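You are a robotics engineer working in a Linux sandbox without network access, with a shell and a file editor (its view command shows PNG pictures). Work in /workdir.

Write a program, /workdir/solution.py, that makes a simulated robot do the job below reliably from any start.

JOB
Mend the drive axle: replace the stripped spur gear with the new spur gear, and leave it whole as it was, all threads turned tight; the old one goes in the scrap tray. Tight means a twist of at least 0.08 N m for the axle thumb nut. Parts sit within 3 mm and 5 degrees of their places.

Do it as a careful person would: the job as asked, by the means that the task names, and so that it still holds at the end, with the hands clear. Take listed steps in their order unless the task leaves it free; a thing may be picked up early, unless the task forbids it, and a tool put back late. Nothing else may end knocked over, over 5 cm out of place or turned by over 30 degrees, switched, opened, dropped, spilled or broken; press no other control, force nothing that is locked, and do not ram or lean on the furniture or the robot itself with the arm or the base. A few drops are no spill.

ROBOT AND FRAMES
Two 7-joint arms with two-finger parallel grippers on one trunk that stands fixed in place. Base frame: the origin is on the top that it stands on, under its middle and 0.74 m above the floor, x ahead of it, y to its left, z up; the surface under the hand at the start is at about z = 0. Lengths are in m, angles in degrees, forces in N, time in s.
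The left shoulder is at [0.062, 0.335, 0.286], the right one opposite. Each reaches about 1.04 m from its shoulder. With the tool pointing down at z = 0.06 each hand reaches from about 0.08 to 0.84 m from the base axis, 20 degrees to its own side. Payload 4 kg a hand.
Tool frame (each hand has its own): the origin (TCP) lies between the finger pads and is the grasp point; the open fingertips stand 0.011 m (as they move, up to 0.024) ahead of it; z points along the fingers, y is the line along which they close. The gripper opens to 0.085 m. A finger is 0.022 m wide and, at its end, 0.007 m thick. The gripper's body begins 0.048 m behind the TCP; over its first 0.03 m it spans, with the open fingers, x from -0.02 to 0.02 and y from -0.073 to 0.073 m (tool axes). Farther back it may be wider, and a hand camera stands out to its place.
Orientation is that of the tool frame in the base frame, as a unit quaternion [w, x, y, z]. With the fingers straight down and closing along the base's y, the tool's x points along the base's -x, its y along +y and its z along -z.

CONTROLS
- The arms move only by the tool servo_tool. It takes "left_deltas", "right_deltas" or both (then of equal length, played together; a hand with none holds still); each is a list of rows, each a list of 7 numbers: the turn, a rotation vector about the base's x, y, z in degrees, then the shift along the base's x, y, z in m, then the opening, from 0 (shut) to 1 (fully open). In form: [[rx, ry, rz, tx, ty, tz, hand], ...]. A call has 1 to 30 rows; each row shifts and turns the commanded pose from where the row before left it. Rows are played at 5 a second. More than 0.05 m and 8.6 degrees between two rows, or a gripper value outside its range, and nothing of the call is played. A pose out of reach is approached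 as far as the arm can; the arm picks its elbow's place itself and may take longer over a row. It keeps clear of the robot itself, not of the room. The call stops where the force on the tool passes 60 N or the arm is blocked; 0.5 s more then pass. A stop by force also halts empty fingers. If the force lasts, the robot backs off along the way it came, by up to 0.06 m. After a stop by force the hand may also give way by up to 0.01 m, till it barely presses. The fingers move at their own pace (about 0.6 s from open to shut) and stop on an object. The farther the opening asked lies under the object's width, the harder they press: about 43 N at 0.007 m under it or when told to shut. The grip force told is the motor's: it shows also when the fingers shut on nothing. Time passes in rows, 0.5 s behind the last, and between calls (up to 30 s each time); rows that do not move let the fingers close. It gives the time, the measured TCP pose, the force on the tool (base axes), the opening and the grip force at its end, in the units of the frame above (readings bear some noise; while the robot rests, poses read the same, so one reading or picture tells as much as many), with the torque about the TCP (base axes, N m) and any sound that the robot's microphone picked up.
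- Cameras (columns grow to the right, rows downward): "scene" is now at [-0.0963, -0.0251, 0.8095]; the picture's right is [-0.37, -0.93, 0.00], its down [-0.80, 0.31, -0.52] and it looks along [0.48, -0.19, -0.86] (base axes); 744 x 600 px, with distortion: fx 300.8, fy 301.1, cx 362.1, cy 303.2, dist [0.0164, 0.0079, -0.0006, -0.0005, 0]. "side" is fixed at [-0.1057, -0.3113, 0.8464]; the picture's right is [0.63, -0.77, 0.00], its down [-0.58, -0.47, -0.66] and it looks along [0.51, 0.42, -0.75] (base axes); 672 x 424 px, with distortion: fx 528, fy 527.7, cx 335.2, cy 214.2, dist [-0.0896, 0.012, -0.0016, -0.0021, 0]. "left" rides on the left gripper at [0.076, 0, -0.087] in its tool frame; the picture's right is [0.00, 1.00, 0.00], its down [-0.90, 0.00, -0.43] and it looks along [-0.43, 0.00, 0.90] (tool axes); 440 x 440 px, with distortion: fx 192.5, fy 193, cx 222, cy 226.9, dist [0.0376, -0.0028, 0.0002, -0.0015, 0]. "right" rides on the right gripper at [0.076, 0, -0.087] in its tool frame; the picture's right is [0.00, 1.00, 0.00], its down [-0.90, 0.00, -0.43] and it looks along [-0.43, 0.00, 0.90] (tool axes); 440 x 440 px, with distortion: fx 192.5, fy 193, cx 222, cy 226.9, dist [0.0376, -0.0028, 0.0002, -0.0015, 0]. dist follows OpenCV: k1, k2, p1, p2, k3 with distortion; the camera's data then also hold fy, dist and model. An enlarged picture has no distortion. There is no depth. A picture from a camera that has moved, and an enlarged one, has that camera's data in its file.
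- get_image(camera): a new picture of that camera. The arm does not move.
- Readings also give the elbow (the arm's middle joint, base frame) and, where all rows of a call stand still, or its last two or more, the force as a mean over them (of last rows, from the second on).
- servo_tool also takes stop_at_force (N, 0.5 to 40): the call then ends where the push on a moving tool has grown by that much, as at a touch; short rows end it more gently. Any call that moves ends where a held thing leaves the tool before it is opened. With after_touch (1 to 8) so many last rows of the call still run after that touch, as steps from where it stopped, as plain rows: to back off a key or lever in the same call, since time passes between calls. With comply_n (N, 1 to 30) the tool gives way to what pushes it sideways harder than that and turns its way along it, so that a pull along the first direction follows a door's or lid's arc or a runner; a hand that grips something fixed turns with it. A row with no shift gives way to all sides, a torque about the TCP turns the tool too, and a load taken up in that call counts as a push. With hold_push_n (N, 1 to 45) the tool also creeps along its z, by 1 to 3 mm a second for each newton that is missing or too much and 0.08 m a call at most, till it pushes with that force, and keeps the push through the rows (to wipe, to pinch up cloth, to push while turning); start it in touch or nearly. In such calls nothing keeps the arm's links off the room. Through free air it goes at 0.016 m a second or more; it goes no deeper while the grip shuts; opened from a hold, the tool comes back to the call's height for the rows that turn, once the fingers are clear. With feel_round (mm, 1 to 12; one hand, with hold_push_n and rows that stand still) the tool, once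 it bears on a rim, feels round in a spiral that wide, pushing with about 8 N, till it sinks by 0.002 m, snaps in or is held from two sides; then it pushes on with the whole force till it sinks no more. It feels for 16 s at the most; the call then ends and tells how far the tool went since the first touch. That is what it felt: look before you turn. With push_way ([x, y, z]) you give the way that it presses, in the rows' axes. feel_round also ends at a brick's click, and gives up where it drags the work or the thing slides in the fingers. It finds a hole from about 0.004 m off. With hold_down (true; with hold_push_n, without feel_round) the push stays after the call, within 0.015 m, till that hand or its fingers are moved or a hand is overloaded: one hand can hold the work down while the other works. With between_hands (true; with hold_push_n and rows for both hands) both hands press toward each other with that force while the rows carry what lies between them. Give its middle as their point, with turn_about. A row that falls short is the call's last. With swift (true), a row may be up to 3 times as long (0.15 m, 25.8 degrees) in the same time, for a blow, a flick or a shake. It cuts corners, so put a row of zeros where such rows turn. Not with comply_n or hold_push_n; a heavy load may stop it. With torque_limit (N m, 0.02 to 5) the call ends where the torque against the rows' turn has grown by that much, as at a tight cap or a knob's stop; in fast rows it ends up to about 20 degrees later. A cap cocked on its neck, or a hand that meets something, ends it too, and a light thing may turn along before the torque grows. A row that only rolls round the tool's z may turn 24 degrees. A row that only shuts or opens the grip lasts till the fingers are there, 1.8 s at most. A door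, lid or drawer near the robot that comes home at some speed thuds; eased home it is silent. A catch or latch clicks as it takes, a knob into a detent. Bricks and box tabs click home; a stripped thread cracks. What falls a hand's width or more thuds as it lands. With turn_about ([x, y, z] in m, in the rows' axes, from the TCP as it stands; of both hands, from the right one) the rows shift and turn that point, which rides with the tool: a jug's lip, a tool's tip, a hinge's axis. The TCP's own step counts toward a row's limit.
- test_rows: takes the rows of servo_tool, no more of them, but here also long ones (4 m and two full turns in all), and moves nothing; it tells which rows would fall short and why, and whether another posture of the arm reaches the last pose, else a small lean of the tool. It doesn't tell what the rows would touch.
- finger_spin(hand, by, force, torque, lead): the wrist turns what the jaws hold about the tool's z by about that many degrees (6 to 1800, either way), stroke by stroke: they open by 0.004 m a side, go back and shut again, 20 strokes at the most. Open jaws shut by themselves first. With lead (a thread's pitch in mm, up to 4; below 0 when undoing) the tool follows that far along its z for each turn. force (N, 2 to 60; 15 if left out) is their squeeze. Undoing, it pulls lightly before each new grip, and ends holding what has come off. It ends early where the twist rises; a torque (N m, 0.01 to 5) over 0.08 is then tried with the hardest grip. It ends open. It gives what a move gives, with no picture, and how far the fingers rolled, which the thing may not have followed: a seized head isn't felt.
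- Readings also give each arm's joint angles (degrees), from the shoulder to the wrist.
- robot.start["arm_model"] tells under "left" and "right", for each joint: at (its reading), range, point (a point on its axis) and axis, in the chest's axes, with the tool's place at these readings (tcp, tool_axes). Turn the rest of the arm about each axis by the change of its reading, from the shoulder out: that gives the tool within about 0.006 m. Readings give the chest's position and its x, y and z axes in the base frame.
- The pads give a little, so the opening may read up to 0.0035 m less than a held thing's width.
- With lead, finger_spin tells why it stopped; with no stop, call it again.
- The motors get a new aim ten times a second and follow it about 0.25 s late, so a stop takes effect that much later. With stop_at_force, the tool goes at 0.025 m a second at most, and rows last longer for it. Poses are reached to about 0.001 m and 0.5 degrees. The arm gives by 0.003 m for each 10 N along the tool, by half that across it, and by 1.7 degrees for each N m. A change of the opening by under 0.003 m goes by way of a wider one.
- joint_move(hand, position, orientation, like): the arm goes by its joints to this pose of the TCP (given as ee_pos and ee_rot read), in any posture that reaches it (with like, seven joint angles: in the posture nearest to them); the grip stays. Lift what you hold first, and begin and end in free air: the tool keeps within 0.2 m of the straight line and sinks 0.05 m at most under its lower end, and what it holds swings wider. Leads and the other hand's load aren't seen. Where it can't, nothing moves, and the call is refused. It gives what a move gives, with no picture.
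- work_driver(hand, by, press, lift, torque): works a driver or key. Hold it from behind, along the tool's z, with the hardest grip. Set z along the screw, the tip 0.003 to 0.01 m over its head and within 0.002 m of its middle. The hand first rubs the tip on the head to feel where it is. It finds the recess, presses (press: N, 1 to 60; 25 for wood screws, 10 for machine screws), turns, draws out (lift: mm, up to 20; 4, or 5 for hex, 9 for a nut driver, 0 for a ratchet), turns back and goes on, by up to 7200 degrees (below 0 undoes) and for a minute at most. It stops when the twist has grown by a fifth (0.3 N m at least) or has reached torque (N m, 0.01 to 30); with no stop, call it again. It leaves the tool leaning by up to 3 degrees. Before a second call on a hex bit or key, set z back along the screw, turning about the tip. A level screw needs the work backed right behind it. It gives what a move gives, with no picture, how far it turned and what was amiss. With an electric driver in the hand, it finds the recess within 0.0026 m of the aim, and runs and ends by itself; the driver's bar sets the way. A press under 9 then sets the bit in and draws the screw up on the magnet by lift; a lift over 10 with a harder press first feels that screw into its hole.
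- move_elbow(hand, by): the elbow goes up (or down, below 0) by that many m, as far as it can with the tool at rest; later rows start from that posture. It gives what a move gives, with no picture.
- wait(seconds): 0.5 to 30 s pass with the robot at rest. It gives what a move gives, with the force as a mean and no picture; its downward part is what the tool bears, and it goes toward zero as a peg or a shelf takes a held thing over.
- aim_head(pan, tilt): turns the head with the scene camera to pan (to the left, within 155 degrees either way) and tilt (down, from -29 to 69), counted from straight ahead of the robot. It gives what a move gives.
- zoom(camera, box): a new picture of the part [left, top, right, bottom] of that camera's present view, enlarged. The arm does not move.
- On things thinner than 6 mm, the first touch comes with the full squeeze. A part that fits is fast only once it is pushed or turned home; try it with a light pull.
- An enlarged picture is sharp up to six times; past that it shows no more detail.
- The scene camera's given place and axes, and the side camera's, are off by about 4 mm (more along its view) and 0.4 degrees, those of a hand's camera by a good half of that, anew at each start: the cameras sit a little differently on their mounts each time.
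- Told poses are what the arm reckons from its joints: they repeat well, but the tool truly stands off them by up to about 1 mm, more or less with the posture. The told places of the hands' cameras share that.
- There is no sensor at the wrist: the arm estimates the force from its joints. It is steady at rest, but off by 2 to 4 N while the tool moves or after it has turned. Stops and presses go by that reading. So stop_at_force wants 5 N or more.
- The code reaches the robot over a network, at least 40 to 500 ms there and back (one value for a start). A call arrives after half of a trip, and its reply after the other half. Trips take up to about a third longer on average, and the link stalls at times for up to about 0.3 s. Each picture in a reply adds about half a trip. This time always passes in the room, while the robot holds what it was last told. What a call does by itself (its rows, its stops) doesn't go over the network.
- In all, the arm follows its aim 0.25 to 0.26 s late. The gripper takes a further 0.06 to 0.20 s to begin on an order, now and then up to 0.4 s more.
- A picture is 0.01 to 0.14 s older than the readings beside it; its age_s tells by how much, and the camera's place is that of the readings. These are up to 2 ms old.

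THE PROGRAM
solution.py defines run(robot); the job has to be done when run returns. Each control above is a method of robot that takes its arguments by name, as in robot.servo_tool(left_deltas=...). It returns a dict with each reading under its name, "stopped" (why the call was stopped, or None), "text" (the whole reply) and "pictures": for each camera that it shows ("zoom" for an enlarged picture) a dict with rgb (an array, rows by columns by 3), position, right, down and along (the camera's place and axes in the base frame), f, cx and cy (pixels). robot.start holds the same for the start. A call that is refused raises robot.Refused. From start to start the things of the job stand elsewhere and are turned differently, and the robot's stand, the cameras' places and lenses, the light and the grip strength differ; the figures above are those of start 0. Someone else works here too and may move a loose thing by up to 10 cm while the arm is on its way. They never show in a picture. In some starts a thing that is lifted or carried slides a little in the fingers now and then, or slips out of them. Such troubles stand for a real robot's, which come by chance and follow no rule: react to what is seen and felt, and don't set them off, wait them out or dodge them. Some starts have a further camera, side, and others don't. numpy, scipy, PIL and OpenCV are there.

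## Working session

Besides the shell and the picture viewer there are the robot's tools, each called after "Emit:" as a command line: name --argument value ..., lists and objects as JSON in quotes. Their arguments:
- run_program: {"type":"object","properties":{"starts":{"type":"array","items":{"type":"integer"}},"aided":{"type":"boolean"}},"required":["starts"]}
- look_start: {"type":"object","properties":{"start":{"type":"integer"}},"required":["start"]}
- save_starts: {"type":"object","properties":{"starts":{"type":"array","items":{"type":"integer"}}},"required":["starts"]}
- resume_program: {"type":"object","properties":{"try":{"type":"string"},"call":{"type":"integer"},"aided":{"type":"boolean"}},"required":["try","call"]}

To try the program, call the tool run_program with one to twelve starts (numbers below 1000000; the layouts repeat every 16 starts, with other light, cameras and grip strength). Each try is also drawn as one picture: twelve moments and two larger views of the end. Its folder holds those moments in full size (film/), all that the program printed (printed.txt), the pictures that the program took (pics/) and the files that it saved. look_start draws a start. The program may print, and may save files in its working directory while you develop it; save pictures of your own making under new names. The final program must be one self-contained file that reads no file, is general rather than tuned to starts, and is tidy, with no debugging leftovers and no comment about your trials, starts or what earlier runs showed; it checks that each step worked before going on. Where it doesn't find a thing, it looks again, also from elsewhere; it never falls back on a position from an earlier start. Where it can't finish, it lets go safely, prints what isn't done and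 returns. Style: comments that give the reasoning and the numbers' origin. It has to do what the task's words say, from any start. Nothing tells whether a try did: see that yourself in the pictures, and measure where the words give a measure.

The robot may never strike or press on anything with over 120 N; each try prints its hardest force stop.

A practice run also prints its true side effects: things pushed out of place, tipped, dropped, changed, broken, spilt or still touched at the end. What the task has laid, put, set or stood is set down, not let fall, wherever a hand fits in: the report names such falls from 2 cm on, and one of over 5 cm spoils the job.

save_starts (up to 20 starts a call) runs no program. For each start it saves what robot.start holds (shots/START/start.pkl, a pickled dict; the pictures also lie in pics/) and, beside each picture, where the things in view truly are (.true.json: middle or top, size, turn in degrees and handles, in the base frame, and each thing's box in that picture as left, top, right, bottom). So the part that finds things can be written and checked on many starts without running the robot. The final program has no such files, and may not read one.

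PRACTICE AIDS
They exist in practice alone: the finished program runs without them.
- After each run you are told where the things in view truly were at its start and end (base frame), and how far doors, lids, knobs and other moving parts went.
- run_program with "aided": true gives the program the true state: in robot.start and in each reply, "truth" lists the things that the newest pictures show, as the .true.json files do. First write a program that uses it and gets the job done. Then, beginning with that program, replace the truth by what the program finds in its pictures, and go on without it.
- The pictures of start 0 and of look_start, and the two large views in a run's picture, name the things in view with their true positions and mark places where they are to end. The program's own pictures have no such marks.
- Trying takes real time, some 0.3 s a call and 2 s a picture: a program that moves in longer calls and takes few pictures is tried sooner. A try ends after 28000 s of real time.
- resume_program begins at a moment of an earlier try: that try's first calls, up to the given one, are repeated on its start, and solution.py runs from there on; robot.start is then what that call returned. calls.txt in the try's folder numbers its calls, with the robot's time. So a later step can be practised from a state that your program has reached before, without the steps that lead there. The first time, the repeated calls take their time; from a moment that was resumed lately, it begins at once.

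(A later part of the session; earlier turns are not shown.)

```bash
cd /workdir && cat src/20_view.py src/30_arm.py
```

```text
# ---------------------------------------------------------------- pictures and edge fits

# match: the share of the expected edges that are there.  It is 0.7 to 0.9 for a part in plain
# view and 0.2 to 0.4 for chance edges; the wider the search, the better chance can do.
Fit = namedtuple("Fit", "pose match")
MATCH_ANYWHERE = 0.7
MATCH_NEARBY = 0.48
MATCH_IN_HAND = 0.35  # the fingers shade it, and the grip already tells that it is there
FAINTEST_EDGE = 0.02  # a change of brightness by 2 % a pixel; shadows' borders are softer


class View:
    """An enlarged picture (these have no distortion) with its camera's pose."""

    def __init__(self, picture, tool=None, opening=0.0):
        self.rgb = picture["rgb"]
        self.size = np.array(self.rgb.shape[1::-1])
        self.f, self.centre = picture["f"], np.array([picture["cx"], picture["cy"]])
        self.told = camera_pose(picture)
        self.axes, self.eye = self.told
        self.tool, self.opening = tool, opening
        # In logarithms an edge is as strong in the hand's shadow as in full light.
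        smooth = cv2.GaussianBlur(np.log(self.rgb.astype(np.float32) + 25), (0, 0), 1.0)
        self.gx, self.gy = (cv2.Sobel(smooth, cv2.CV_32F, *way, scale=0.125) for way in ((1, 0), (0, 1)))
        xx, yy, xy = (self.gx ** 2).sum(2), (self.gy ** 2).sum(2), (self.gx * self.gy).sum(2)
        self.strength = np.sqrt(xx + yy)
        self.grain = max(3.0 * float(np.median(self.strength)), 0.008)  # most pixels show only noise
        # The edges' doubled angle ignores which side is the brighter; clutter sums to nothing.
        self.field = np.dstack([xx - yy, 2 * xy]) / (xx + yy + self.grain ** 2)[..., None]

    def correct(self, mount):
        """Apply the mount's error: a shift in mm and a turn in degrees, in the camera's axes."""
        self.eye = self.told.origin + self.told.axes @ mount[:3] * MM
        self.axes = self.told.axes @ turn(mount[3:])
        return self

    def marks(self, before=None):
        """The pixels with an edge; given the same view from earlier on, only those with a new one."""
        old = 0 if before is None else cv2.dilate(before.strength, np.ones((3, 3), np.uint8))
        return self.strength > max(self.grain, FAINTEST_EDGE) + 1.5 * old

    def pixels(self, points):
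        local = (points - self.eye) @ self.axes
        return self.f * local[..., :2] / np.maximum(local[..., 2:], 1e-3) + self.centre

    def on_level(self, pixels, z):
        """Where the rays of these pixels meet the level z."""
        flat = (np.asarray(pixels, float) - self.centre) / self.f
        rays = np.concatenate([flat, np.ones_like(flat[..., :1])], -1) @ self.axes.T
        return self.eye + rays * (z - self.eye[2]) / np.minimum(rays[..., 2:], -1e-3)

    def shows(self, points):
        """Which points lie in the picture and are not behind this camera's own fingers."""
        pixels = self.pixels(points)
        shown = ((pixels > 3) & (pixels < self.size - 4)).all(axis=-1)
        if self.tool is not None:
            eye = (self.eye - self.tool.origin) @ self.tool.axes
            rays = (points - self.eye) @ self.tool.axes + 1e-9
            pad, tip = self.opening / 2 - 0.4 * MM, fingertip(self.opening)
            # The gripper's body, then each pad and its linkage, all a little oversize.
            boxes = [[(-0.022, -0.075, -0.08), (0.022, 0.075, -0.046)]]
            for side in (-1, 1):
                boxes.append([(-0.012, side * pad, -0.05), (0.012, side * (pad + 0.009), tip + MM)])
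                boxes.append([(-0.015, side * (pad + 0.006), -0.05), (0.015, side * (pad + 0.03), tip - 0.017)])
            for box in np.array(boxes):
                cuts = np.array([(corner - eye) / rays for corner in box])
                enters, leaves = cuts.min(axis=0).max(axis=-1), cuts.max(axis=0).min(axis=-1)
                shown &= (enters > leaves) | (enters > 1)
        return shown

    def expected(self, shape, pose):
        """The shape's edges in this picture: its own points, pixels, normals and weights."""
        own, tangents, weights = shape.edges((self.eye - pose.origin) @ pose.axes)
        points = pose.place(own)
        pixels = self.pixels(points)
        along = self.pixels(points + 1e-4 * tangents @ pose.axes.T) - pixels
        normals = along[:, ::-1] * [1, -1] / (np.linalg.norm(along, axis=1, keepdims=True) + 1e-12)
        shown = self.shows(points)
        shown &= shown.mean() > 0.5  # a scrap of a shape would match almost anywhere
        return own[shown], pixels[shown], normals[shown], weights[shown]

    def nearest_edges(self, pixels, normals, reach):
        """Along each normal: how far off the likeliest edge lies, and how clear it is (0 to 1)."""
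        offsets = np.arange(-reach - 1, reach + 1.1, 0.5)
        probes = (pixels[:, None] + normals[:, None] * offsets[:, None]).astype(np.float32)
        gx, gy = (cv2.remap(g, probes, None, cv2.INTER_LINEAR) for g in (self.gx, self.gy))
        across = ((gx * normals[:, :1, None] + gy * normals[:, 1:, None]) ** 2).sum(2)
        total = (gx ** 2 + gy ** 2).sum(2)
        clear = (across / (total + self.grain ** 2) * across / (total + 1e-12))[:, 1:-1]
        before, here, after = across[:, :-2], across[:, 1:-1], across[:, 2:]
        clear = clear * ((here >= before) & (here > after))
        # Of several edges a nearer one is preferred, and a stronger one only slightly.
        best = np.argmax(clear * here ** 0.15 * np.exp(-0.7 * (offsets[1:-1] / reach) ** 2), axis=1)
        before, here, after, clear = (v[np.arange(len(best)), best] for v in (before, here, after, clear))
        vertex = np.clip(0.5 * (after - before) / (2 * here - before - after + 1e-12), -1, 1)
        return offsets[1:-1][best] + 0.5 * vertex, clear

    def match(self, shape, pose):
        """The share of the shape's edges that the picture shows within a pixel."""
        _, pixels, normals, weights = self.expected(shape, pose)
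        if len(pixels) < 20:
            return 0.0
        return float(np.average(self.nearest_edges(pixels, normals, 1.0)[1], weights=weights))

    def sweep(self, shape, pose, reach, blur=1.5):
        """Slide the shape's edges over the picture by up to reach pixels: best score and shift."""
        _, pixels, normals, weights = self.expected(shape, pose)
        if len(pixels) < 20:
            return -1.0, np.zeros(2)
        cells = np.round(pixels).astype(int)
        low, high = cells.min(axis=0) - 5, cells.max(axis=0) + 6
        doubled = np.stack([normals[:, 0] ** 2 - normals[:, 1] ** 2, 2 * normals.prod(axis=1)], 1)
        template = np.zeros((*(high - low)[::-1], 2), np.float32)
        np.add.at(template, tuple((cells - low).T[::-1]), doubled * (weights / weights.sum())[:, None])
        reach = int(reach)
        cut = np.float32([[1, 0, reach - low[0]], [0, 1, reach - low[1]]])
        window = cv2.warpAffine(self.field, cut, tuple(int(n) for n in high - low + 2 * reach))
        scores = cv2.matchTemplate(window, cv2.GaussianBlur(template, (0, 0), blur), cv2.TM_CCORR)
        _, score, _, where = cv2.minMaxLoc(scores)
        return score, np.array(where, float) - reach


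def refine(shape, views, place, spread, reaches=(6, 4, 2.5, 2)):
    """Fit the numbers x, from zero on, so that the shape at place(x) meets the pictures' edges.

    spread says how large each number may be expected to be; it holds those that the
    pictures leave open.  The edges are sought anew within each of the narrowing reaches
    (pixels).  Returns the fit and x.
    """
    spread = np.array(spread, float)
    x = np.zeros(len(spread))
    for reach in reaches:
        pose, found = place(x), []
        for view in views:
            own, pixels, normals, weights = view.expected(shape, pose)
            if len(own) >= 20:
                offsets, clear = view.nearest_edges(pixels, normals, reach)
                found.append((view, own, pixels + normals * offsets[:, None], normals, weights * clear))

        def misses(x):
            pose, rows = place(x), [x / spread]
            for view, own, edge, normals, weights in found:
                miss = ((view.pixels(pose.place(own)) - edge) * normals).sum(axis=1)
                # Cauchy's loss: an edge that belongs to something else pulls little.
                rows.append(np.sign(miss) * np.sqrt(2 * weights * np.log1p((3 * miss / reach) ** 2)))
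            return np.concatenate(rows)

        x = least_squares(misses, x, max_nfev=8).x
    pose = place(x)
    return Fit(pose, float(np.mean([view.match(shape, pose) for view in views]))), x


def spins(shape, pose, step):
    """The pose turned about its own axis through all that looks different."""
    angles = np.arange(0, shape.period, step) if shape.period else [0.0]
    return [Pose(pose.axes @ turn(Z, angle), pose.origin) for angle in angles]


def middle_of(shape, pose):
    return pose.origin + pose.axes[:, 2] * shape.height / 2


def resting(shape, axes, point):
    """The shape with these axes, lying on the level of a point and with its middle over it."""
    middle = axes[:, 2] * shape.height / 2
    return Pose(axes, point - at(middle, (shape.hull @ axes[2]).min()))


def slide_to_match(shape, view, poses, reach, level=True):
    """For each pose its best place within reach, on its level or else at its depth; the best first."""
    ranked = []
    for pose in poses:
        mark = pose.origin + pose.axes @ shape.edges((view.eye - pose.origin) @ pose.axes)[0].mean(axis=0)
        score, shift = view.sweep(shape, pose, reach * view.f / np.linalg.norm(mark - view.eye))
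        if level:
            moved = view.on_level(view.pixels(mark) + shift, mark[2]) - mark
        else:
            moved = view.axes[:, :2] @ shift * ((mark - view.eye) @ view.axes[:, 2]) / view.f
        ranked.append(Fit(pose.shifted(moved), score))
    return sorted(ranked, key=lambda fit: -fit.match)


def locate(shape, view, pose, reach, level=True, lean=0.01):
    """Find a shape near a pose, resting on that level or else free; it may lean by some degrees."""
    poses = [spun.shifted(depth * MM * view.axes[:, 2])
             for depth in ([0] if level else range(-6, 7, 3)) for spun in spins(shape, pose, 4.0)]
    pose = slide_to_match(shape, view, poses, reach, level)[0].pose
    # Perspective changes with the place, so a second, short sweep follows.
    pose = slide_to_match(shape, view, spins(shape, pose, 3.0), min(reach, 3 * MM), level)[0].pose
    frame = UPRIGHT if level else pose.axes
    return refine(shape, [view], lambda x: Pose(turn(frame @ x[3:]) @ pose.axes, pose.origin + x[:3] * MM),
                  [3, 3, 0.01 if level else 3, lean, lean, 5])[0]


def scan(shape, view, likely=lambda pose: True):
    """Search a whole picture for a shape that stands on the bench where likely(pose) holds.

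    Within a tile of 110 pixels the perspective hardly changes, so one sweep serves each.
    """
    hits = []
    for column in range(60, view.size[0], 110):
        for row in range(60, view.size[1], 110):
            seed = at(view.on_level([column, row], shape.height), 0)
            if apart(seed, view.eye) < 0.9:
                reach = 70 * np.linalg.norm(seed - view.eye) / view.f
                hits += slide_to_match(shape, view, spins(shape, Pose(UPRIGHT, seed), 10), reach)[:3]
    poses = []
    for pose, _ in sorted(hits, key=lambda fit: -fit.match):
        if len(poses) < 8 and likely(pose) and all(apart(pose.origin, other.origin) > 0.015 for other in poses):
            poses.append(pose)
    return sorted((locate(shape, view, pose, 4 * MM) for pose in poses), key=lambda fit: -fit.match)


def patches(shape, view, mask):
    """Rough poses for a shape, however it lies, at the patches of a mask that are about its size."""
    mask = cv2.morphologyEx(mask.astype(np.uint8), cv2.MORPH_CLOSE, np.ones((5, 5), np.uint8))
    for box in cv2.connectedComponentsWithStats(mask)[2][1:]:
        point = view.on_level(box[:2] + box[2:4] / 2, shape.height / 2)
        narrow, wide = np.sort(box[2:4]) * np.linalg.norm(point - view.eye) / view.f / shape.radius
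        if narrow > 0.8 and 1.4 < wide < 5:  # in radii; its shadow may add to the patch
            yield Pose(UPRIGHT, at(point, 0))


def camera_pose(picture):
    axes = np.array([picture["right"], picture["down"], picture["along"]]).T
    return Pose(Rotation.from_matrix(axes).as_matrix(), np.array(picture["position"], float))


def enlarge(robot, camera, lens, point, radius):
    """An enlarged picture of what lies within radius of a point given in the camera's axes."""
    depth = max(point[2], 0.02)
    flat = point[:2] / depth
    square = min(flat @ flat, 3.0)
    k1, k2 = lens.get("dist", (0, 0))[:2]
    size = np.array(lens["rgb"].shape[1::-1])
    # The box is given in the distorted view; more than six times enlarged, it gains nothing.
    half = size * np.clip(lens["f"] * radius * math.sqrt(1 + square) / depth / size.min(), 1 / 12, 1 / 2)
    centre = lens["f"] * flat * (1 + k1 * square + k2 * square ** 2) + [lens["cx"], lens["cy"]]
    centre = np.clip(centre, half, size - half)
    box = [int(edge) for edge in (*(centre - half), *(centre + half))]
    return robot.zoom(camera=camera, box=box)["pictures"]["zoom"]


# ---------------------------------------------------------------- the arm

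WIDEST = 0.085
TRAVEL = 0.178  # a part hangs about 0.03 m under the TCP, and so clears the axle's tip by 0.02 m
SAG = 0.05  # a move by the joints may sink that far under its lower end
TOUCH = 7  # N; the force is misread by up to 4 N while the tool moves


def attitude(yaw, lean=0.0):
    """Tool axes: fingers down and the camera's side facing yaw; a lean raises that side."""
    return turn(Z, yaw) @ np.diag([1.0, -1.0, -1.0]) @ turn(Y, lean)


class Arm:
    """One arm: its readings, the pose it was told to take, its moves and its camera."""

    def __init__(self, robot, side):
        self.robot, self.side, self.reply = robot, side, robot.start
        self.model = {key: np.array(value, float) for key, value in robot.start["arm_model"][side].items()}
        self.chest = Pose(np.array(robot.start["chest axes"]).T, np.array(robot.start["chest position"]))
        self.shoulder = self.chest.place(self.model["point"][0])
        self.sense = self.model["axis"][0, 2]  # the two arms count their joints in opposite senses
        self.lens = robot.start["pictures"][side]
        self.camera = self.tool.inverse().then(camera_pose(self.lens))
        self.mount = np.zeros(6)
        self.aim, self.grip = self.tool, WIDEST

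    def reading(self, name):
        return np.array(self.reply[f"{self.side}_{name}"], float)

    @property
    def tool(self):
        return Pose(Rotation.from_quat(np.roll(self.reading("ee_rot"), -1)).as_matrix(), self.reading("ee_pos"))

    @property
    def opening(self):
        return float(self.reading("opening"))

    @property
    def gripping(self):
        """The fingers are never told to shut fully, so they press only with something between them."""
        return self.reading("grasp_force") > 8 and self.opening > 4 * MM

    def look(self, point, radius):
        local = self.tool.then(self.camera).inverse().place(point)
        picture = enlarge(self.robot, self.side, self.lens, local, radius)
        tool = camera_pose(picture).then(self.camera.inverse())
        return View(picture, tool, self.opening).correct(self.mount)

    # Postures

    def links(self, joints):
        """The joints' points and axes, and the tool's pose, at these joint angles."""
        frame, points, axes = self.chest, [], []
        for axis, point, angle in zip(self.model["axis"], self.model["point"], joints - self.model["at"]):
            points.append(frame.place(point))
            axes.append(frame.axes @ axis)
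            rotation = turn(axis, angle)
            frame = frame.then(Pose(rotation, point - rotation @ point))
        return np.array(points), np.array(axes), frame.then(Pose(self.model["tool_axes"].T, self.model["tcp"]))

    def outward(self, point):
        """The yaw at which the last joint stands in the middle of its range."""
        return heading(point - self.shoulder)

    def twist(self, pose):
        """How far a pose has the last joint turned from that middle."""
        return wrap(heading(pose.axes[:, 1]) + 90 - self.outward(pose.origin))

    def posture(self, pose):
        """Joint angles for a pose with the elbow straight up, or None if it is out of reach so."""
        joints = np.array([self.sense * self.outward(pose.origin), 30, 0, 100, 0, 50, self.sense * self.twist(pose)])
        free = [0, 1, 3, 4, 5, 6]  # the third joint would swing the elbow sideways
        for _ in range(25):  # Newton's method, from a half-bent arm on
            points, axes, tool = self.links(joints)
            error = np.r_[pose.origin - tool.origin, np.radians(rotvec(pose.axes @ tool.axes.T))]
            if np.abs(error).max() < MM:
                low, high = self.model["range"].T
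                within = (joints > low + 5).all() and (joints < high - 5).all()
                # A straight elbow or wrist would be singular.
                return joints if within and joints[3] > 25 and joints[5] > 15 else None
            jacobian = np.hstack([np.cross(axes, tool.origin - points), axes])[free].T
            step = np.degrees(np.linalg.solve(jacobian.T @ jacobian + 1e-4 * np.eye(6), jacobian.T @ error))
            joints[free] += step * min(1.0, 20 / np.abs(step).max())
        return None

    def take_posture(self, joints, pose=None):
        """Go by the joints.  A posture is only a convenience: refused, the arm stays as it is."""
        pose = pose or self.links(np.array(joints, float))[2]
        try:
            self.reply = self.robot.joint_move(
                hand=self.side, position=pose.origin.tolist(), like=[float(angle) for angle in joints],
                orientation=np.roll(Rotation.from_matrix(pose.axes).as_quat(), 1).tolist())
        except self.robot.Refused:
            return
        self.aim = self.tool

    @property
    def parked(self):
        return self.aim.origin[2] > 0.6  # parked, the TCP is at about 0.85 m; at work, under 0.3 m

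    def park(self):
        """Raise the hand above the head: out of its view and of the other arm's way."""
        self.rise(TRAVEL + SAG)
        first, last = self.sense * self.outward(self.aim.origin), self.reading("joint angles")[6]
        self.take_posture([first, 0, 0, 15, 0, 105, last])

    # Moves

    def deltas(self, rows):
        return {f"{self.side}_deltas": [[*map(float, row), self.grip / WIDEST] for row in rows]}

    def play(self, rows, **options):
        self.reply = self.robot.servo_tool(**self.deltas(rows), **options)

    def give_up(self, why):
        """After a stop the robot goes on from where the tool is, so the aim must do the same."""
        self.aim = self.tool
        raise Trouble(f"the arm did not get there ({why})")

    def rows(self, pose, step, degrees=8):
        """Equal rows, of at most this step and turn (8.6 is allowed), that lead straight to a pose."""
        start = self.aim
        # The yaw is interpolated by itself, so that the wrist never turns through its stop.
        wound = self.sense * self.reading("joint angles")[6]
        yaws = [self.outward(start.origin) + wound + wrap(self.twist(start) - wound),
                self.outward(pose.origin) + self.twist(pose)]
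        leans = [rotvec(attitude(yaw).T @ end.axes) for yaw, end in zip(yaws, (start, pose))]
        way = pose.origin - start.origin
        angle = abs(yaws[1] - yaws[0]) + np.linalg.norm(leans[1] - leans[0])
        count = max(1, math.ceil(np.linalg.norm(way) / step), math.ceil(angle / degrees))
        axes = [attitude(yaw) @ turn(lean)
                for yaw, lean in zip(np.linspace(*yaws, count + 1), np.linspace(*leans, count + 1))]
        return [[*rotvec(after @ before.T), *way / count] for before, after in zip(axes, axes[1:])]

    def reaches(self, pose):
        """Whether the arm can go up, across and down to a pose without meeting itself or a stop."""
        above = pose.at_height(TRAVEL)
        # The last joint turns by 175 degrees either way; 45 are kept for the elbow's drift.
        if abs(self.twist(pose)) > 130 or any(self.posture(end) is None for end in (pose, above)):
            return False
        up = max(TRAVEL - self.aim.origin[2], 0) * Z
        rows = [[0, 0, 0, *up], *self.rows(above.shifted(-up), 0.1, 20), [0, 0, 0, *pose.origin - above.origin]]
        return "fall short" not in self.robot.test_rows(**self.deltas(rows))["text"]

    def move(self, pose, step=0.03, force=None):
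        """Go straight to a pose.  With a force, stop at a touch and tell whether there was one."""
        rows, start, way = self.rows(pose, step), self.aim.origin, pose.origin - self.aim.origin
        for first in range(0, len(rows), 30):
            self.play(rows[first:first + 30], **({"stop_at_force": force} if force else {}))
            stopped = self.reply["stopped"] or ("out of reach" if "out of reach" in self.reply["text"] else None)
            if stopped and force and "force" in stopped:
                self.aim = Pose(pose.axes, start + way * (way @ (self.tool.origin - start)) / (way @ way + 1e-12))
                return True
            if stopped:
                self.give_up(stopped)
        self.aim = pose
        return False

    def rest(self):
        """The arm creeps for a moment after a move, and a picture is older than its readings."""
        self.play([np.zeros(6)] * 2)

    def settle(self):
        """A pose is reached to 1 mm, but a bore clears the shaft by 0.35 mm: take out the rest."""
        for _ in range(3):
            miss, skew = self.aim.origin - self.tool.origin, rotvec(self.aim.axes @ self.tool.axes.T)
            if np.abs(miss).max() < 0.35 * MM and np.abs(skew).max() < 0.5:
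                return
            if np.linalg.norm(miss) > 0.02 or np.linalg.norm(skew) > 8:
                self.give_up("it stands far off its aim")
            self.play([0.8 * np.r_[skew, miss]] + [np.zeros(6)] * 2)

    def lower(self, z):
        """Sink to a height, and tell whether a touch came first.  At 0.01 m/s a stop is 2.5 mm late."""
        if self.move(self.aim.at_height(z), 2 * MM, TOUCH):
            return True
        held_back = self.tool.origin[2] > z + 2 * MM  # a touch in the last rows has not built up the force
        if held_back:
            self.move(self.aim.at_height(self.tool.origin[2]))
        return held_back

    def rise(self, z=TRAVEL):
        if self.aim.origin[2] < z - MM:
            self.move(self.aim.at_height(z), 0.025)

    def travel(self, pose):
        """Go up and across to above a pose."""
        above = pose.at_height(max(pose.origin[2], TRAVEL))
        high = above.shifted(SAG * Z)
        joints = self.posture(high)
        if joints is not None and self.parked:
            self.take_posture(joints, high)
        self.rise()
        self.move(above)
        # The elbow drifts sideways as the hand turns; it is put back up when it has gone far.
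        if joints is not None and np.abs(joints - self.reading("joint angles"))[:3].max() > 45:
            self.move(high)
            self.take_posture(joints, high)
            self.move(above)

    def fingers(self, opening):
        self.grip = float(np.clip(opening, 0, WIDEST))
        self.rest()

    def stir(self):
        """Circle about the aim by 1.5 and then by 2.5 mm; the joints' friction swallows 0.5 mm of that."""
        circles = [radius * MM * turn(Z, angle) @ X for radius in (1.5, 2.5) for angle in range(0, 361, 30)]
        self.play([[*ZERO, *step] for step in np.diff([ZERO, *circles, ZERO], axis=0)])
        if self.reply["stopped"]:
            self.give_up(self.reply["stopped"])

    def feel(self):
        """Let a held part that bears on a rim feel its way down; a hole is found from 4 mm off."""
        self.play([np.zeros(6)] * 2, hold_push_n=12, feel_round=4, push_way=[0, 0, -1])
        self.aim = Pose(self.aim.axes, self.tool.origin)

    def spin(self, degrees, **options):
        """Turn the nut between the fingers; tells why the turning stopped, if it did."""
        self.reply = self.robot.finger_spin(hand=self.side, by=degrees, **options)
        self.aim = Pose(attitude(heading(self.tool.axes[:, 0])), at(self.aim.origin, self.tool.origin[2]))
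        self.grip = 0.0 if self.gripping else self.opening
        return self.reply["stopped"] or ""
```

```bash
cd /workdir && cat src/40_bench.py; sed -n 1,330p src/50_job.py
```

```text
# ---------------------------------------------------------------- the bench from above

# Points on the bench top, as far round the robot as the hands work.
CELL = 2 * MM
GRID = np.stack(np.meshgrid(np.arange(-0.1, 0.9, CELL), np.arange(-0.7, 0.7, CELL), [0.0], indexing="ij"), -1)[:, :, 0]
# The scrap tray's outer measures, and the thickness of its floor.
TRAY_SIZE = np.array([0.110, 0.100, 0.025])
TRAY_FLOOR = 0.004


def cells(points):
    index = np.round((np.asarray(points)[..., :2] - GRID[0, 0, :2]) / CELL).astype(int)
    return tuple(np.clip(index, 0, np.array(GRID.shape[:2]) - 1).T)


def distances(point):
    return np.linalg.norm((GRID - point)[..., :2], axis=-1)


def flatten(view, layer, z=0.0, outside=0.0):
    """A layer of a picture, laid out on the grid as if all that it shows were at height z."""
    pixels = np.clip(view.pixels(GRID + z * Z), -10, 2000).astype(np.float32)
    return cv2.remap(layer.astype(np.float32), pixels, None, cv2.INTER_LINEAR, borderValue=outside)


def depth_in(mask):
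    """For each cell of a mask, its distance from the mask's border."""
    return cv2.distanceTransform(mask.astype(np.uint8), cv2.DIST_L2, 5) * CELL


def drum(centre, radius, *levels):
    """Points round an upright cylinder, at these heights."""
    return np.array([at(centre, z) + radius * turn(Z, angle)[0] for z in levels for angle in range(0, 360, 30)])


def tray_corners(tray):
    return tray.place(np.array([(x, y, z) for x in (-0.5, 0.5) for y in (-0.5, 0.5) for z in (0, 1)]) * TRAY_SIZE)


def in_tray(tray, point, margin=0.0):
    return bool((np.abs(tray.inverse().place(point)) < TRAY_SIZE / 2 - margin)[:2].all())


def cover(view, solids):
    """The pixels that these solids (convex sets of points) take up."""
    mask = np.zeros(view.size[::-1], np.uint8)
    for solid in solids:
        cv2.fillConvexPoly(mask, cv2.convexHull(np.clip(view.pixels(solid), -5000, 5000).astype(np.int32)), 1)
    return mask


def spot_tray(view, *in_front):
    """The scrap tray is the one strongly green patch of its size; None if there is none.

    Its outline scores 1 if it is full of green and has none round it, as a green mat would.
    Solids in front of it count neither way, so with those a lower score must do.
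    """
    red, green, blue = cv2.split(cv2.GaussianBlur(np.log(view.rgb.astype(np.float32) + 10), (0, 0), 1.5))
    greenness = green - (red + blue) / 2
    level = 0.7 * TRAY_SIZE[2]  # its outline is mostly the rim, partly the foot
    seen = flatten(view, 1 - cover(view, in_front), level) * view.shows(GRID + level * Z)
    # Green means 20 to 30 % more of it than the picture's own colour cast has.
    patch = seen * flatten(view, np.clip((greenness - np.median(greenness) - 0.18) / 0.1, 0, 1), level)
    offsets = np.stack([*np.mgrid[-50:51, -50:51] * CELL, np.zeros((101, 101))], -1)
    best = Fit(None, 0.15 if in_front else 0.35)
    for yaw in range(0, 180, 6):
        beyond = (np.abs(offsets @ turn(Z, yaw)) - TRAY_SIZE / 2)[..., :2].max(axis=-1)
        inside = np.interp(beyond, [-0.02, -0.012, -0.003, 0.003], [0.1, 1, 1, 0])  # things may lie in its middle
        border = 0.5 * (np.abs(beyond - 0.012) < 0.009)
        scores = (cv2.filter2D(patch, -1, 2 * inside - border) - cv2.filter2D(seen, -1, inside)) / inside.sum()
        cell = np.unravel_index(np.argmax(scores), scores.shape)
        if scores[cell] > best.match:
            best = Fit(Pose(turn(Z, yaw), GRID[cell]), scores[cell])
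    LOG("tray", round(float(best.match), 2), best.pose and best.pose.origin / MM)
    return best.pose


@cache
def hand_points(opening):
    """Points on the underside of the fingers, the gripper, its camera and the wrist, in tool axes."""
    pad, tip = opening / 2, fingertip(opening)
    finger = [(pad, tip), (pad + 0.007, tip), (pad + 0.018, tip - 0.025), (pad + 0.03, tip - 0.04)]
    points = [(x, side * y, z) for x in (-0.011, 0, 0.011) for side in (-1, 1) for y, z in finger]
    points += [(x, y, -0.048) for x in (-0.02, 0, 0.02) for y in np.linspace(-0.065, 0.065, 13)]
    points += [(x, y, -0.068) for x in (0.05, 0.065, 0.08, 0.097) for y in np.linspace(-0.025, 0.025, 5)]
    wrist = [drum(ZERO, 0.04, -0.078), drum(ZERO, 0.05, -0.12, -0.16, -0.2, -0.25), drum(ZERO, 0.11, -0.31)]
    return np.vstack([points, *wrist])


class Bench:
    """Where a wide picture shows bare bench, and how high all else may stand.

    The bench is plain, so it is the largest region without edges.  Of the rest only the
    outline is known; it is taken to rise from there as steeply as the leaning leaflet does,
    2.5 in 1.  Known solids are entered as they are, and what is hidden stays as it was before.
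    """

    def __init__(self, view, solids, arms, before):
        limbs = []
        for arm in arms:  # an arm is up to 0.12 m thick
            joints, _, tool = arm.links(arm.reading("joint angles"))
            chain = [at(joints[0], 0.03), *joints, tool.origin, tool.place(arm.camera.origin * 1.25)]
            ends = [drum(end, 0.06, end[2] - 0.03, end[2] + 0.04) for end in chain]
            limbs += [np.vstack(pair) for pair in zip(ends, ends[1:])]
        hidden = cover(view, solids + limbs)
        hidden = depth_in(flatten(view, hidden) < 0.5) < 0.008
        edginess = flatten(view, cv2.GaussianBlur(view.strength, (0, 0), 1.5), outside=9.0)
        plain = edginess < max(view.grain, FAINTEST_EDGE)
        # Keeping 5 mm off all edges closes the gaps in faint outlines.
        regions, _ = ndimage.label(depth_in(plain & ~hidden) > 0.005)
        self.bare = regions == 1 + np.argmax(np.bincount(regions.ravel(), minlength=2)[1:])
        self.room = depth_in(self.bare)
        self.taken = np.where(hidden, before.taken if before else False, ~self.bare)
        self.free = np.where(hidden, before.free if before else False, self.bare)
        # The robot keeps its hands this far from its own trunk and the arms' columns.
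        self.solids = solids + [drum(ZERO, 0.075, 0.25)] + [drum(arm.shoulder, 0.095, 0.25) for arm in arms]
        self.clear(ZERO, 0)

    def clear(self, centre, radius):
        """Work out the heights, leaving out what the hand is reaching for."""
        within = distances(centre) < radius
        self.free |= within
        self.taken &= ~within
        self.unknown = self.taken * 2.5 * np.maximum(depth_in(~self.free) - 0.005, 0)
        heights = self.unknown.astype(np.float32)
        for solid in sorted(self.solids, key=lambda solid: solid[:, 2].max()):
            outline = cv2.convexHull(np.stack(cells(solid)[::-1], 1).astype(np.int32))
            cv2.fillConvexPoly(heights, outline, float(solid[:, 2].max()))
        heights[within] = 0
        # All is grown by the 4 mm that the head's camera may be off.
        self.heights = cv2.dilate(heights, cv2.getStructuringElement(cv2.MORPH_ELLIPSE, (5, 5)))

    def crowding(self, tool, opening, heights=None):
        """How deep the hand would reach into things at this pose."""
        points = tool.place(hand_points(round(opening, 3)))
        return max(0.0, float(((self.heights if heights is None else heights)[cells(points)] - points[:, 2]).max()))

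    def bars(self, start, tool, opening):
        """Whether something tall stands in the way from a point across to above a pose."""
        way = [Pose(tool.axes, at(point, TRAVEL)) for point in np.linspace(start, tool.origin, 6)[2:]]
        return any(self.crowding(pose, opening, self.unknown) > 0.02 for pose in way)


# ---------------------------------------------------------------- the job

# width: the opening that holds a part; waist: how high over its foot the pads bear;
# depth: how far the fingertips reach past that, which keeps them just off what lies beneath.
Grip = namedtuple("Grip", "width waist depth")
# seat: the height of its foot on the axle, which the drawings add up to;
# tilts: how it can lie once it has fallen over, on its side or on two of its rims.
Part = namedtuple("Part", "name shape seat tilts grip")
NUT = Part("thumb nut", NUT_SHAPE, 0.1162, (90, 180), Grip(0.0173, 0.0067, 0.0057))
CONE = Part("thrust cone", CONE_SHAPE, 0.102, (90, 117, 180), Grip(0.0157, 0.006, 0.0016))
WHEEL = Part("foam wheel", WHEEL_SHAPE, 0.072, (90, 180), Grip(0.0517, 0.017, 0.010))
HUB = Part("drive hub", HUB_SHAPE, 0.060, (117, 180), Grip(0.0175, 0.0075, 0.003))
OLD_GEAR = Part("stripped gear", GEAR_SHAPE, 0.050, (22, 90), Grip(0.0477, 0.005, 0.004))
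NEW_GEAR = OLD_GEAR._replace(name="new gear")
FLANGE = Grip(0.0277, 0.0015, 0.003)  # a fallen hub's flange would be in the way of any other grip

TIP = SHAFT_SHAPE.height
PITCH = 0.8  # mm, an M5 thread
THREAD_START = NUT.seat + 6 * PITCH * MM  # the nut rests here, six turns up, before it is turned
TOLERANCE = 3 * MM  # how near its place the job wants a part
TIGHT = 0.16  # N m: twice what is asked, and less than makes the fingers slip round the nut
PALM = 0.048  # the gripper's body begins this far behind the TCP
HALF_FINGER = 0.011
PLAY = 0.014  # the fingers open this much wider than a part
WIDE = 0.38  # the head surveys the bench this far round the axle
RIGHTS_ITSELF = 30  # let go on its rim with no more tilt than this, each part tips onto its foot
ON_SIDE = 85  # the tilt at which a part is laid down between two quarter turns
TWISTS = range(-120, 121, 15)
LEANS = (-40, -24, -12, 0, 12, 24, 40, 54)  # further than the outer two, camera or wrist would meet the bench


def from_afar(part):
    return FAR_GEAR_SHAPE if part.shape is GEAR_SHAPE else part.shape


def lean_of(up):
    """The lean at which this direction, given in the tool's axes, points up."""
    return math.degrees(math.atan2(up[0], -up[2]))


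def feasible(lean):
    return float(np.clip(lean, LEANS[0], LEANS[-1]))


def grasp(grip, pose, yaw, lean=0.0, floor=-1.0):
    """The tool's pose for gripping a part, with no corner of a finger under the height floor."""
    axes = attitude(yaw, lean)
    waist = pose.place(grip.waist * Z)
    sine, cosine, room = abs(axes[2, 0]), -axes[2, 2], waist[2] - floor
    # Short of room, first reach less deep, then take the part nearer to the pads' low corner.
    depth = min(grip.depth, max((room - HALF_FINGER * sine) / cosine, 2.5 * MM))
    aside = np.clip(HALF_FINGER - (room - depth * cosine) / sine, 0, HALF_FINGER - 2 * MM) if lean else 0.0
    tips = waist + depth * axes[:, 2] + math.copysign(aside, lean) * axes[:, 0]
    tips[2] = max(tips[2], floor + HALF_FINGER * sine)
    return Pose(axes, tips - fingertip(grip.width) * axes[:, 2])


def rests(part, point):
    """The ways a part can lie at a point: upright, fallen over in any direction, or upside down."""
    ways = [pose.axes for pose in spins(part.shape, Pose(UPRIGHT, point), 5)]
    ways += [turn(Z, yaw) @ turn(Y, tilt) for tilt in part.tilts for yaw in range(0, 360, 15 if tilt < 180 else 360)]
    return [resting(part.shape, axes, point) for axes in ways]


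def has_colour(part, view, pose):
    """Whether a wide picture has the part's colour there, judged against the bench's grey.

    The nut is red, the hub purple, the wheel black and yellow, the cone bare metal;
    the new gear is light and the stripped one dark.
    """
    mask = cover(view, [pose.place(part.shape.hull)])
    if not mask.any():
        return False
    bench = np.median(view.rgb[::8, ::8], axis=(0, 1))
    red, green, blue = (np.median(view.rgb[mask > 0], axis=0) + 5) / (bench + 5)
    grey = max(red, green, blue) < 1.5 * min(red, green, blue)
    return {NUT: red > 1.8 * max(green, blue), HUB: blue > 1.4 * green, WHEEL: blue < 0.5, CONE: grey,
            NEW_GEAR: grey and green > 0.7, OLD_GEAR: green < 0.7}[part]


class Job:
    """What is known of the bench and the parts, and the steps of the work."""

    def __init__(self, robot):
        self.robot = robot
        self.arms = [Arm(robot, "left"), Arm(robot, "right")]
        self.arm = None  # the one that does the work
        self.head, self.head_error = robot.start["pictures"]["scene"], ZERO
        self.axle = self.tray = self.bench = self.lost_at = None
        self.centre = self.first_view = None  # where the head's wide pictures aim, and the first of them
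        self.loose = {}  # where each part that is off the axle was last seen
        self.spins = {}  # how the holes of the gear and of the wheel stood on the axle
        self.held = self.hold = None  # the part in the hand, and its pose in the tool's axes
        self.square = False  # whether it sits well enough to go onto the shaft
        self.chosen, self.shunned = None, []  # the latest planned pose of the tool, and those that failed

    # Looking about

    def overview(self, point, radius):
        local = camera_pose(self.head).inverse().place(point)
        view = View(enlarge(self.robot, "scene", self.head, local, radius))
        view.eye = view.eye + self.head_error
        return view

    def survey(self, *solids):
        """Map the bench anew from the head's picture, with these solids on it besides axle and tray."""
        view = self.overview(self.centre, WIDE)
        self.tray = spot_tray(view) or self.tray
        centre = self.axle.origin
        top = 2 * MM + (HUB.seat if WHEEL in (self.held, *self.loose) else WHEEL.seat + WHEEL_SHAPE.height)
        # The clamp's plate and its body, the wide parts on the axle, and the slim ones.
        solids = [*solids, drum(centre, 0.064, 0, 0.004), drum(centre, 0.036, 0, 0.032),
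                  drum(centre, 0.027, 0, top), drum(centre, 0.009, 0, TIP)]
        self.bench = Bench(view, solids + ([tray_corners(self.tray)] if self.tray else []), self.arms, self.bench)
        return view

    def view_from_above(self, point):
        """A wide picture with the hand's camera right over a point, or else from over the axle."""
        arm = self.arm
        ways = (attitude(arm.outward(point) + twist) for twist in (0, 60, -60, 110, -110))
        poses = (Pose(axes, at(point - axes @ arm.camera.origin, 0.22)) for axes in ways)
        arm.travel(next(filter(self.accessible, poses), self.over_axle(0.26)))
        return arm.look(at(point, 0), 0.24)

    def accessible(self, tool, opening=WIDEST):
        if self.arm.parked:  # ways are tested from the posture that the arm is in
            self.arm.travel(self.over_axle())
        return not self.bench.bars(self.arm.aim.origin, tool, opening) and self.arm.reaches(tool)

    def find_axle(self):
        for pan in (0, -40, 40):
            self.robot.aim_head(pan=pan, tilt=62)
            self.head = self.robot.get_image(camera="scene")["pictures"]["scene"]
            fits = scan(AXLE_SHAPE, self.overview(turn(Z, pan) @ X * 0.3, WIDE))
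            if fits and fits[0].match > MATCH_ANYWHERE - 0.05:  # the black foam's edges are faint
                return fits[0].pose
        raise Trouble("the axle is not to be seen")

    def prepare(self):
        """Find the axle, choose the arm, and gauge that hand's camera on the axle."""
        for arm in self.arms:
            arm.park()
        self.axle = self.find_axle()
        self.centre = self.axle.origin
        self.first_view = self.survey()
        # With the fingers down, an arm works well from 0.32 to 0.62 m off its shoulder.
        self.arm = min(self.arms, key=lambda arm: max(abs(apart(arm.shoulder, self.centre) - 0.47), 0.15))
        self.arm.travel(self.over_axle(0.22))
        self.calibrate()
        # The close look tells how far off the head's camera is.
        self.head_error = self.head_error + self.axle.origin - self.centre
        self.first_view.eye = self.first_view.told.origin + self.head_error

    def over_axle(self, z=TRAVEL, twist=0.0):
        return Pose(attitude(self.arm.outward(self.axle.origin) + twist), at(self.axle.origin, z))

    def circle_axle(self, mark):
        """Pictures of the axle from five sides, each with a mark on the axle as given in the camera's axes."""
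        arm = self.arm
        arm.fingers(WIDEST)
        for z, twist, back in ((0.22, 0, 0), (TRAVEL, 0, 0.06), (0.16, 70, 0), (0.16, -70, 0), (0.16, 0, 0)):
            pose = self.over_axle(z, twist)
            arm.move(pose.shifted(-back * pose.axes[:, 0]))
            arm.rest()
            view = arm.look(self.axle.origin + mark, 0.045)
            fit = locate(AXLE_SHAPE, view, self.axle, 0.025, level=False)
            if fit.match < 0.4:  # no better than chance
                raise Trouble("the hand's camera does not show the axle")
            self.axle = fit.pose.at_height(0)
            yield view, view.told.inverse().place(fit.pose.origin + mark)

    def calibrate(self):
        """The axle stands still while the hand turns over it: that gives it and the camera's mount."""
        arm, mark = self.arm, 0.11 * Z
        arm.mount = np.zeros(6)
        views, seen = zip(*self.circle_axle(mark))
        spread = np.array([2, 2, 3, 0.3, 0.3, 0.3])  # by so many mm and degrees a hand's camera may be off

        def misses(x):
            found = [view.correct(x[:6]).eye + view.axes @ point for view, point in zip(views, seen)]
            return np.r_[0.2 * x[:6] / spread, ((found - self.axle.origin - mark) / MM - at(x[6:], 0)).ravel()]

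        # First the marks are brought together, then the edges of all the pictures at once.
        first = np.r_[least_squares(misses, np.zeros(8)).x, 0]

        def place(x):
            for view in views:
                view.correct((first + x)[:6])
            return Pose(self.axle.axes @ turn(Z, x[8]), self.axle.origin + at((first + x)[6:8], 0) * MM)

        fit, x = refine(AXLE_SHAPE, views, place, [*spread, 3, 3, 5])
        if fit.match < 0.3:  # the arm's own error, up to 1 mm, keeps them from agreeing fully
            raise Trouble("the pictures of the axle do not agree")
        arm.mount = (first + x)[:6]
        last = locate(AXLE_SHAPE, views[-1], fit.pose, 2 * MM).pose
        self.axle = Pose(UPRIGHT, at(last.origin, 0))

    def on_axle(self, part):
        """The pose of a part on the shaft, at whatever height; None if it is not there."""
        arm = self.arm
        arm.travel(self.over_axle())
        arm.fingers(WIDEST)
        arm.rest()
        shape = stacked([(part.shape, part.seat)], [(SHAFT_SHAPE, 0)])
        view = arm.look(at(self.axle.origin, (part.seat + TIP + part.shape.height) / 2), part.shape.radius + 0.02)
        poses = [pose for lift in np.arange(0, TIP - part.seat, 2 * MM)
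                 for pose in spins(shape, self.axle.at_height(lift), 5)]
        pose = max(poses, key=lambda pose: view.sweep(shape, pose, 4)[0])
        fit = refine(shape, [view], lambda x: Pose(turn(Z, x[3]) @ pose.axes, pose.origin + x[:3] * MM),
                     [0.3, 0.3, 3, 5])[0]
        top = self.height_of(view, fit.pose.origin + (part.seat + part.shape.height) * Z)
        LOG("on_axle", part.name, round(fit.match, 2), (fit.pose.origin - self.axle.origin) / MM, round((top - part.seat - part.shape.height) / MM, 2))
        return Pose(fit.pose.axes, at(self.axle.origin, top - part.shape.height)) if fit.match > MATCH_NEARBY else None

    def height_of(self, view, point):
        """The height at which the line of sight to a point passes the axle; it is surer than the depth."""
        ray, gap = point - view.eye, self.axle.origin - view.eye
        return view.eye[2] + ray[2] * (ray[:2] @ gap[:2]) / (ray[:2] @ ray[:2])

    def views_about(self, point, first=None):
        """Wide pictures, one after the other: the head's, then the hand's from over several places."""
        if first is None:
            self.arm.park()
        yield first or self.survey()
        yield self.view_from_above(point)
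        for bearing in (0, 90, 270, 180):
            way = turn(Z, heading(self.axle.origin) + bearing) @ X
            yield self.view_from_above(self.axle.origin + way * (0.15 if bearing % 180 else 0.04))

    def floor_at(self, point):
        return at(point, TRAY_FLOOR if self.tray and in_tray(self.tray, point) else 0)

    def sightings(self, part, first=None):
        """The places on the bench where wide pictures seem to show a part, as they turn up.

        A standing part is known by its edges.  One that has fallen over is just a patch of its
        size and colour; the head's picture tells which patches are new since the start.
        """
        last = at(self.loose.get(part, self.lost_at or self.axle).origin, 0)
        shape = from_afar(part)
        taken = [middle_of(other.shape, pose) for other, pose in self.loose.items() if other is not part]
        for view in self.views_about(last, first):
            def possible(pose):
                free = all(apart(pose.origin, point) > 0.012 for point in taken)
                return (free and apart(pose.origin, self.axle.origin) > 0.025
                        and self.bench.unknown[cells(pose.origin)] < 0.1 and has_colour(part, view, pose))

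            def likely(pose):  # far from the axle, a small thing rather belongs to another job
                return possible(pose) and (shape.radius > 0.01 or apart(pose.origin, self.axle.origin) < 0.28)

            standing = [pose for pose, match in scan(shape, view, likely) if match > MATCH_ANYWHERE]
            fallen = (filter(possible, patches(shape, view, view.marks(self.first_view))) if view.tool is None
                      else filter(likely, patches(shape, view, view.marks())))
            for pose in standing[:2] + sorted(fallen, key=lambda pose: apart(pose.origin, last))[:4]:
                if possible(pose):
                    LOG("sighted", part.name, (pose.origin / MM).round(), len(standing))
                    taken.append(pose.origin)
                    yield pose
        raise Trouble(f"the {part.name} is not to be seen")

    def find_tray(self, first):
        for view in self.views_about(self.tray.origin if self.tray else self.axle.origin, first):
            tray = spot_tray(view)
            if tray:
                self.tray = tray
                return
        raise Trouble("the scrap tray is not to be seen")

    def take_stock(self):
        """Nothing is taken apart before the new gear and the tray are known to be there."""
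        self.find_tray(self.first_view)
        self.loose[NEW_GEAR] = next(self.sightings(NEW_GEAR, self.first_view))

    def study(self, part, poses):
        """Which of these poses, and just where, a close look shows a part in; None if in none."""
        shape = from_afar(part)
        self.arm.rest()
        view = self.arm.look(middle_of(shape, poses[0]), shape.radius + 0.022)
        best = {}
        for pose, _ in slide_to_match(shape, view, poses, 0.015):
            best.setdefault(round(tilt_of(pose.axes)), []).append(pose)
        fits = [locate(part.shape, view, pose, 3 * MM, lean=3 if tilt % 90 else 0.01)
                for tilt, ranked in best.items() for pose in ranked[:3 if tilt % 180 else 1]]
        LOG("pick", part.name, [(round(f.match, 2), round(tilt_of(f.pose.axes)), round(heading(f.pose.axes[:, 2]))) for f in fits])
        # The ends of a part on its side look much alike; if it was laid so, that settles a close decision.
        laid = at(self.loose[part].axes[:, 2], 0) if part in self.loose else ZERO
        fit = max(fits, key=lambda fit: fit.match + 0.04 * laid @ fit.pose.axes[:, 2])
        return fit.pose if fit.match > MATCH_NEARBY else None

    # Gripping

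    def choose(self, plans, opening):
        """The first pose of the cheapest plan (cost, tool poses) that has room and is within reach.

        A cost of 1 is worth 1 mm of crowding; the map errs on the safe side by about 8 mm.
        """
        arm, known = self.arm, {}

        def cost(tool):
            crowding = self.bench.crowding(tool, opening) / MM
            failed = sum(apart(tool.origin, other.origin) < 0.02 and swing(tool, other) < 25 for other in self.shunned)
            return crowding + 4 * max(crowding - 8, 0) + (arm.twist(tool) / 60) ** 2 + 6 * failed

        def possible(tool):
            if id(tool) not in known:
                known[id(tool)] = self.accessible(tool, opening)
            return known[id(tool)]

        distinct = {id(tool): tool for _, tools in plans for tool in tools}
        costs = {key: cost(tool) for key, tool in distinct.items()}
        for _, tools in sorted(plans, key=lambda plan: plan[0] + sum(costs[id(tool)] for tool in plan[1])):
            if all(map(possible, tools)):
                LOG("choose", round(_, 1), [(round(arm.twist(t)), round(lean_of(t.axes[2])), round(self.bench.crowding(t, opening) / MM, 1)) for t in tools], len(known))
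                self.chosen = tools[0]
                return tools[0]
        raise OutOfReach("the place is out of reach")

    def descend(self, tool):
        """Down through free air; a hand that leans far or has little room goes by feel."""
        if tilt_of(tool.axes) > 150 and not self.bench.crowding(tool, self.arm.opening):
            self.arm.move(tool, 0.025)
        elif self.arm.move(tool, 5 * MM, 12):
            raise Trouble("something is in the hand's way")

    def reach_down(self, tool, clear):
        """Down to a pose: briskly till clear above it, then feeling the way."""
        arm = self.arm
        self.descend(tool.shifted(clear * Z))
```

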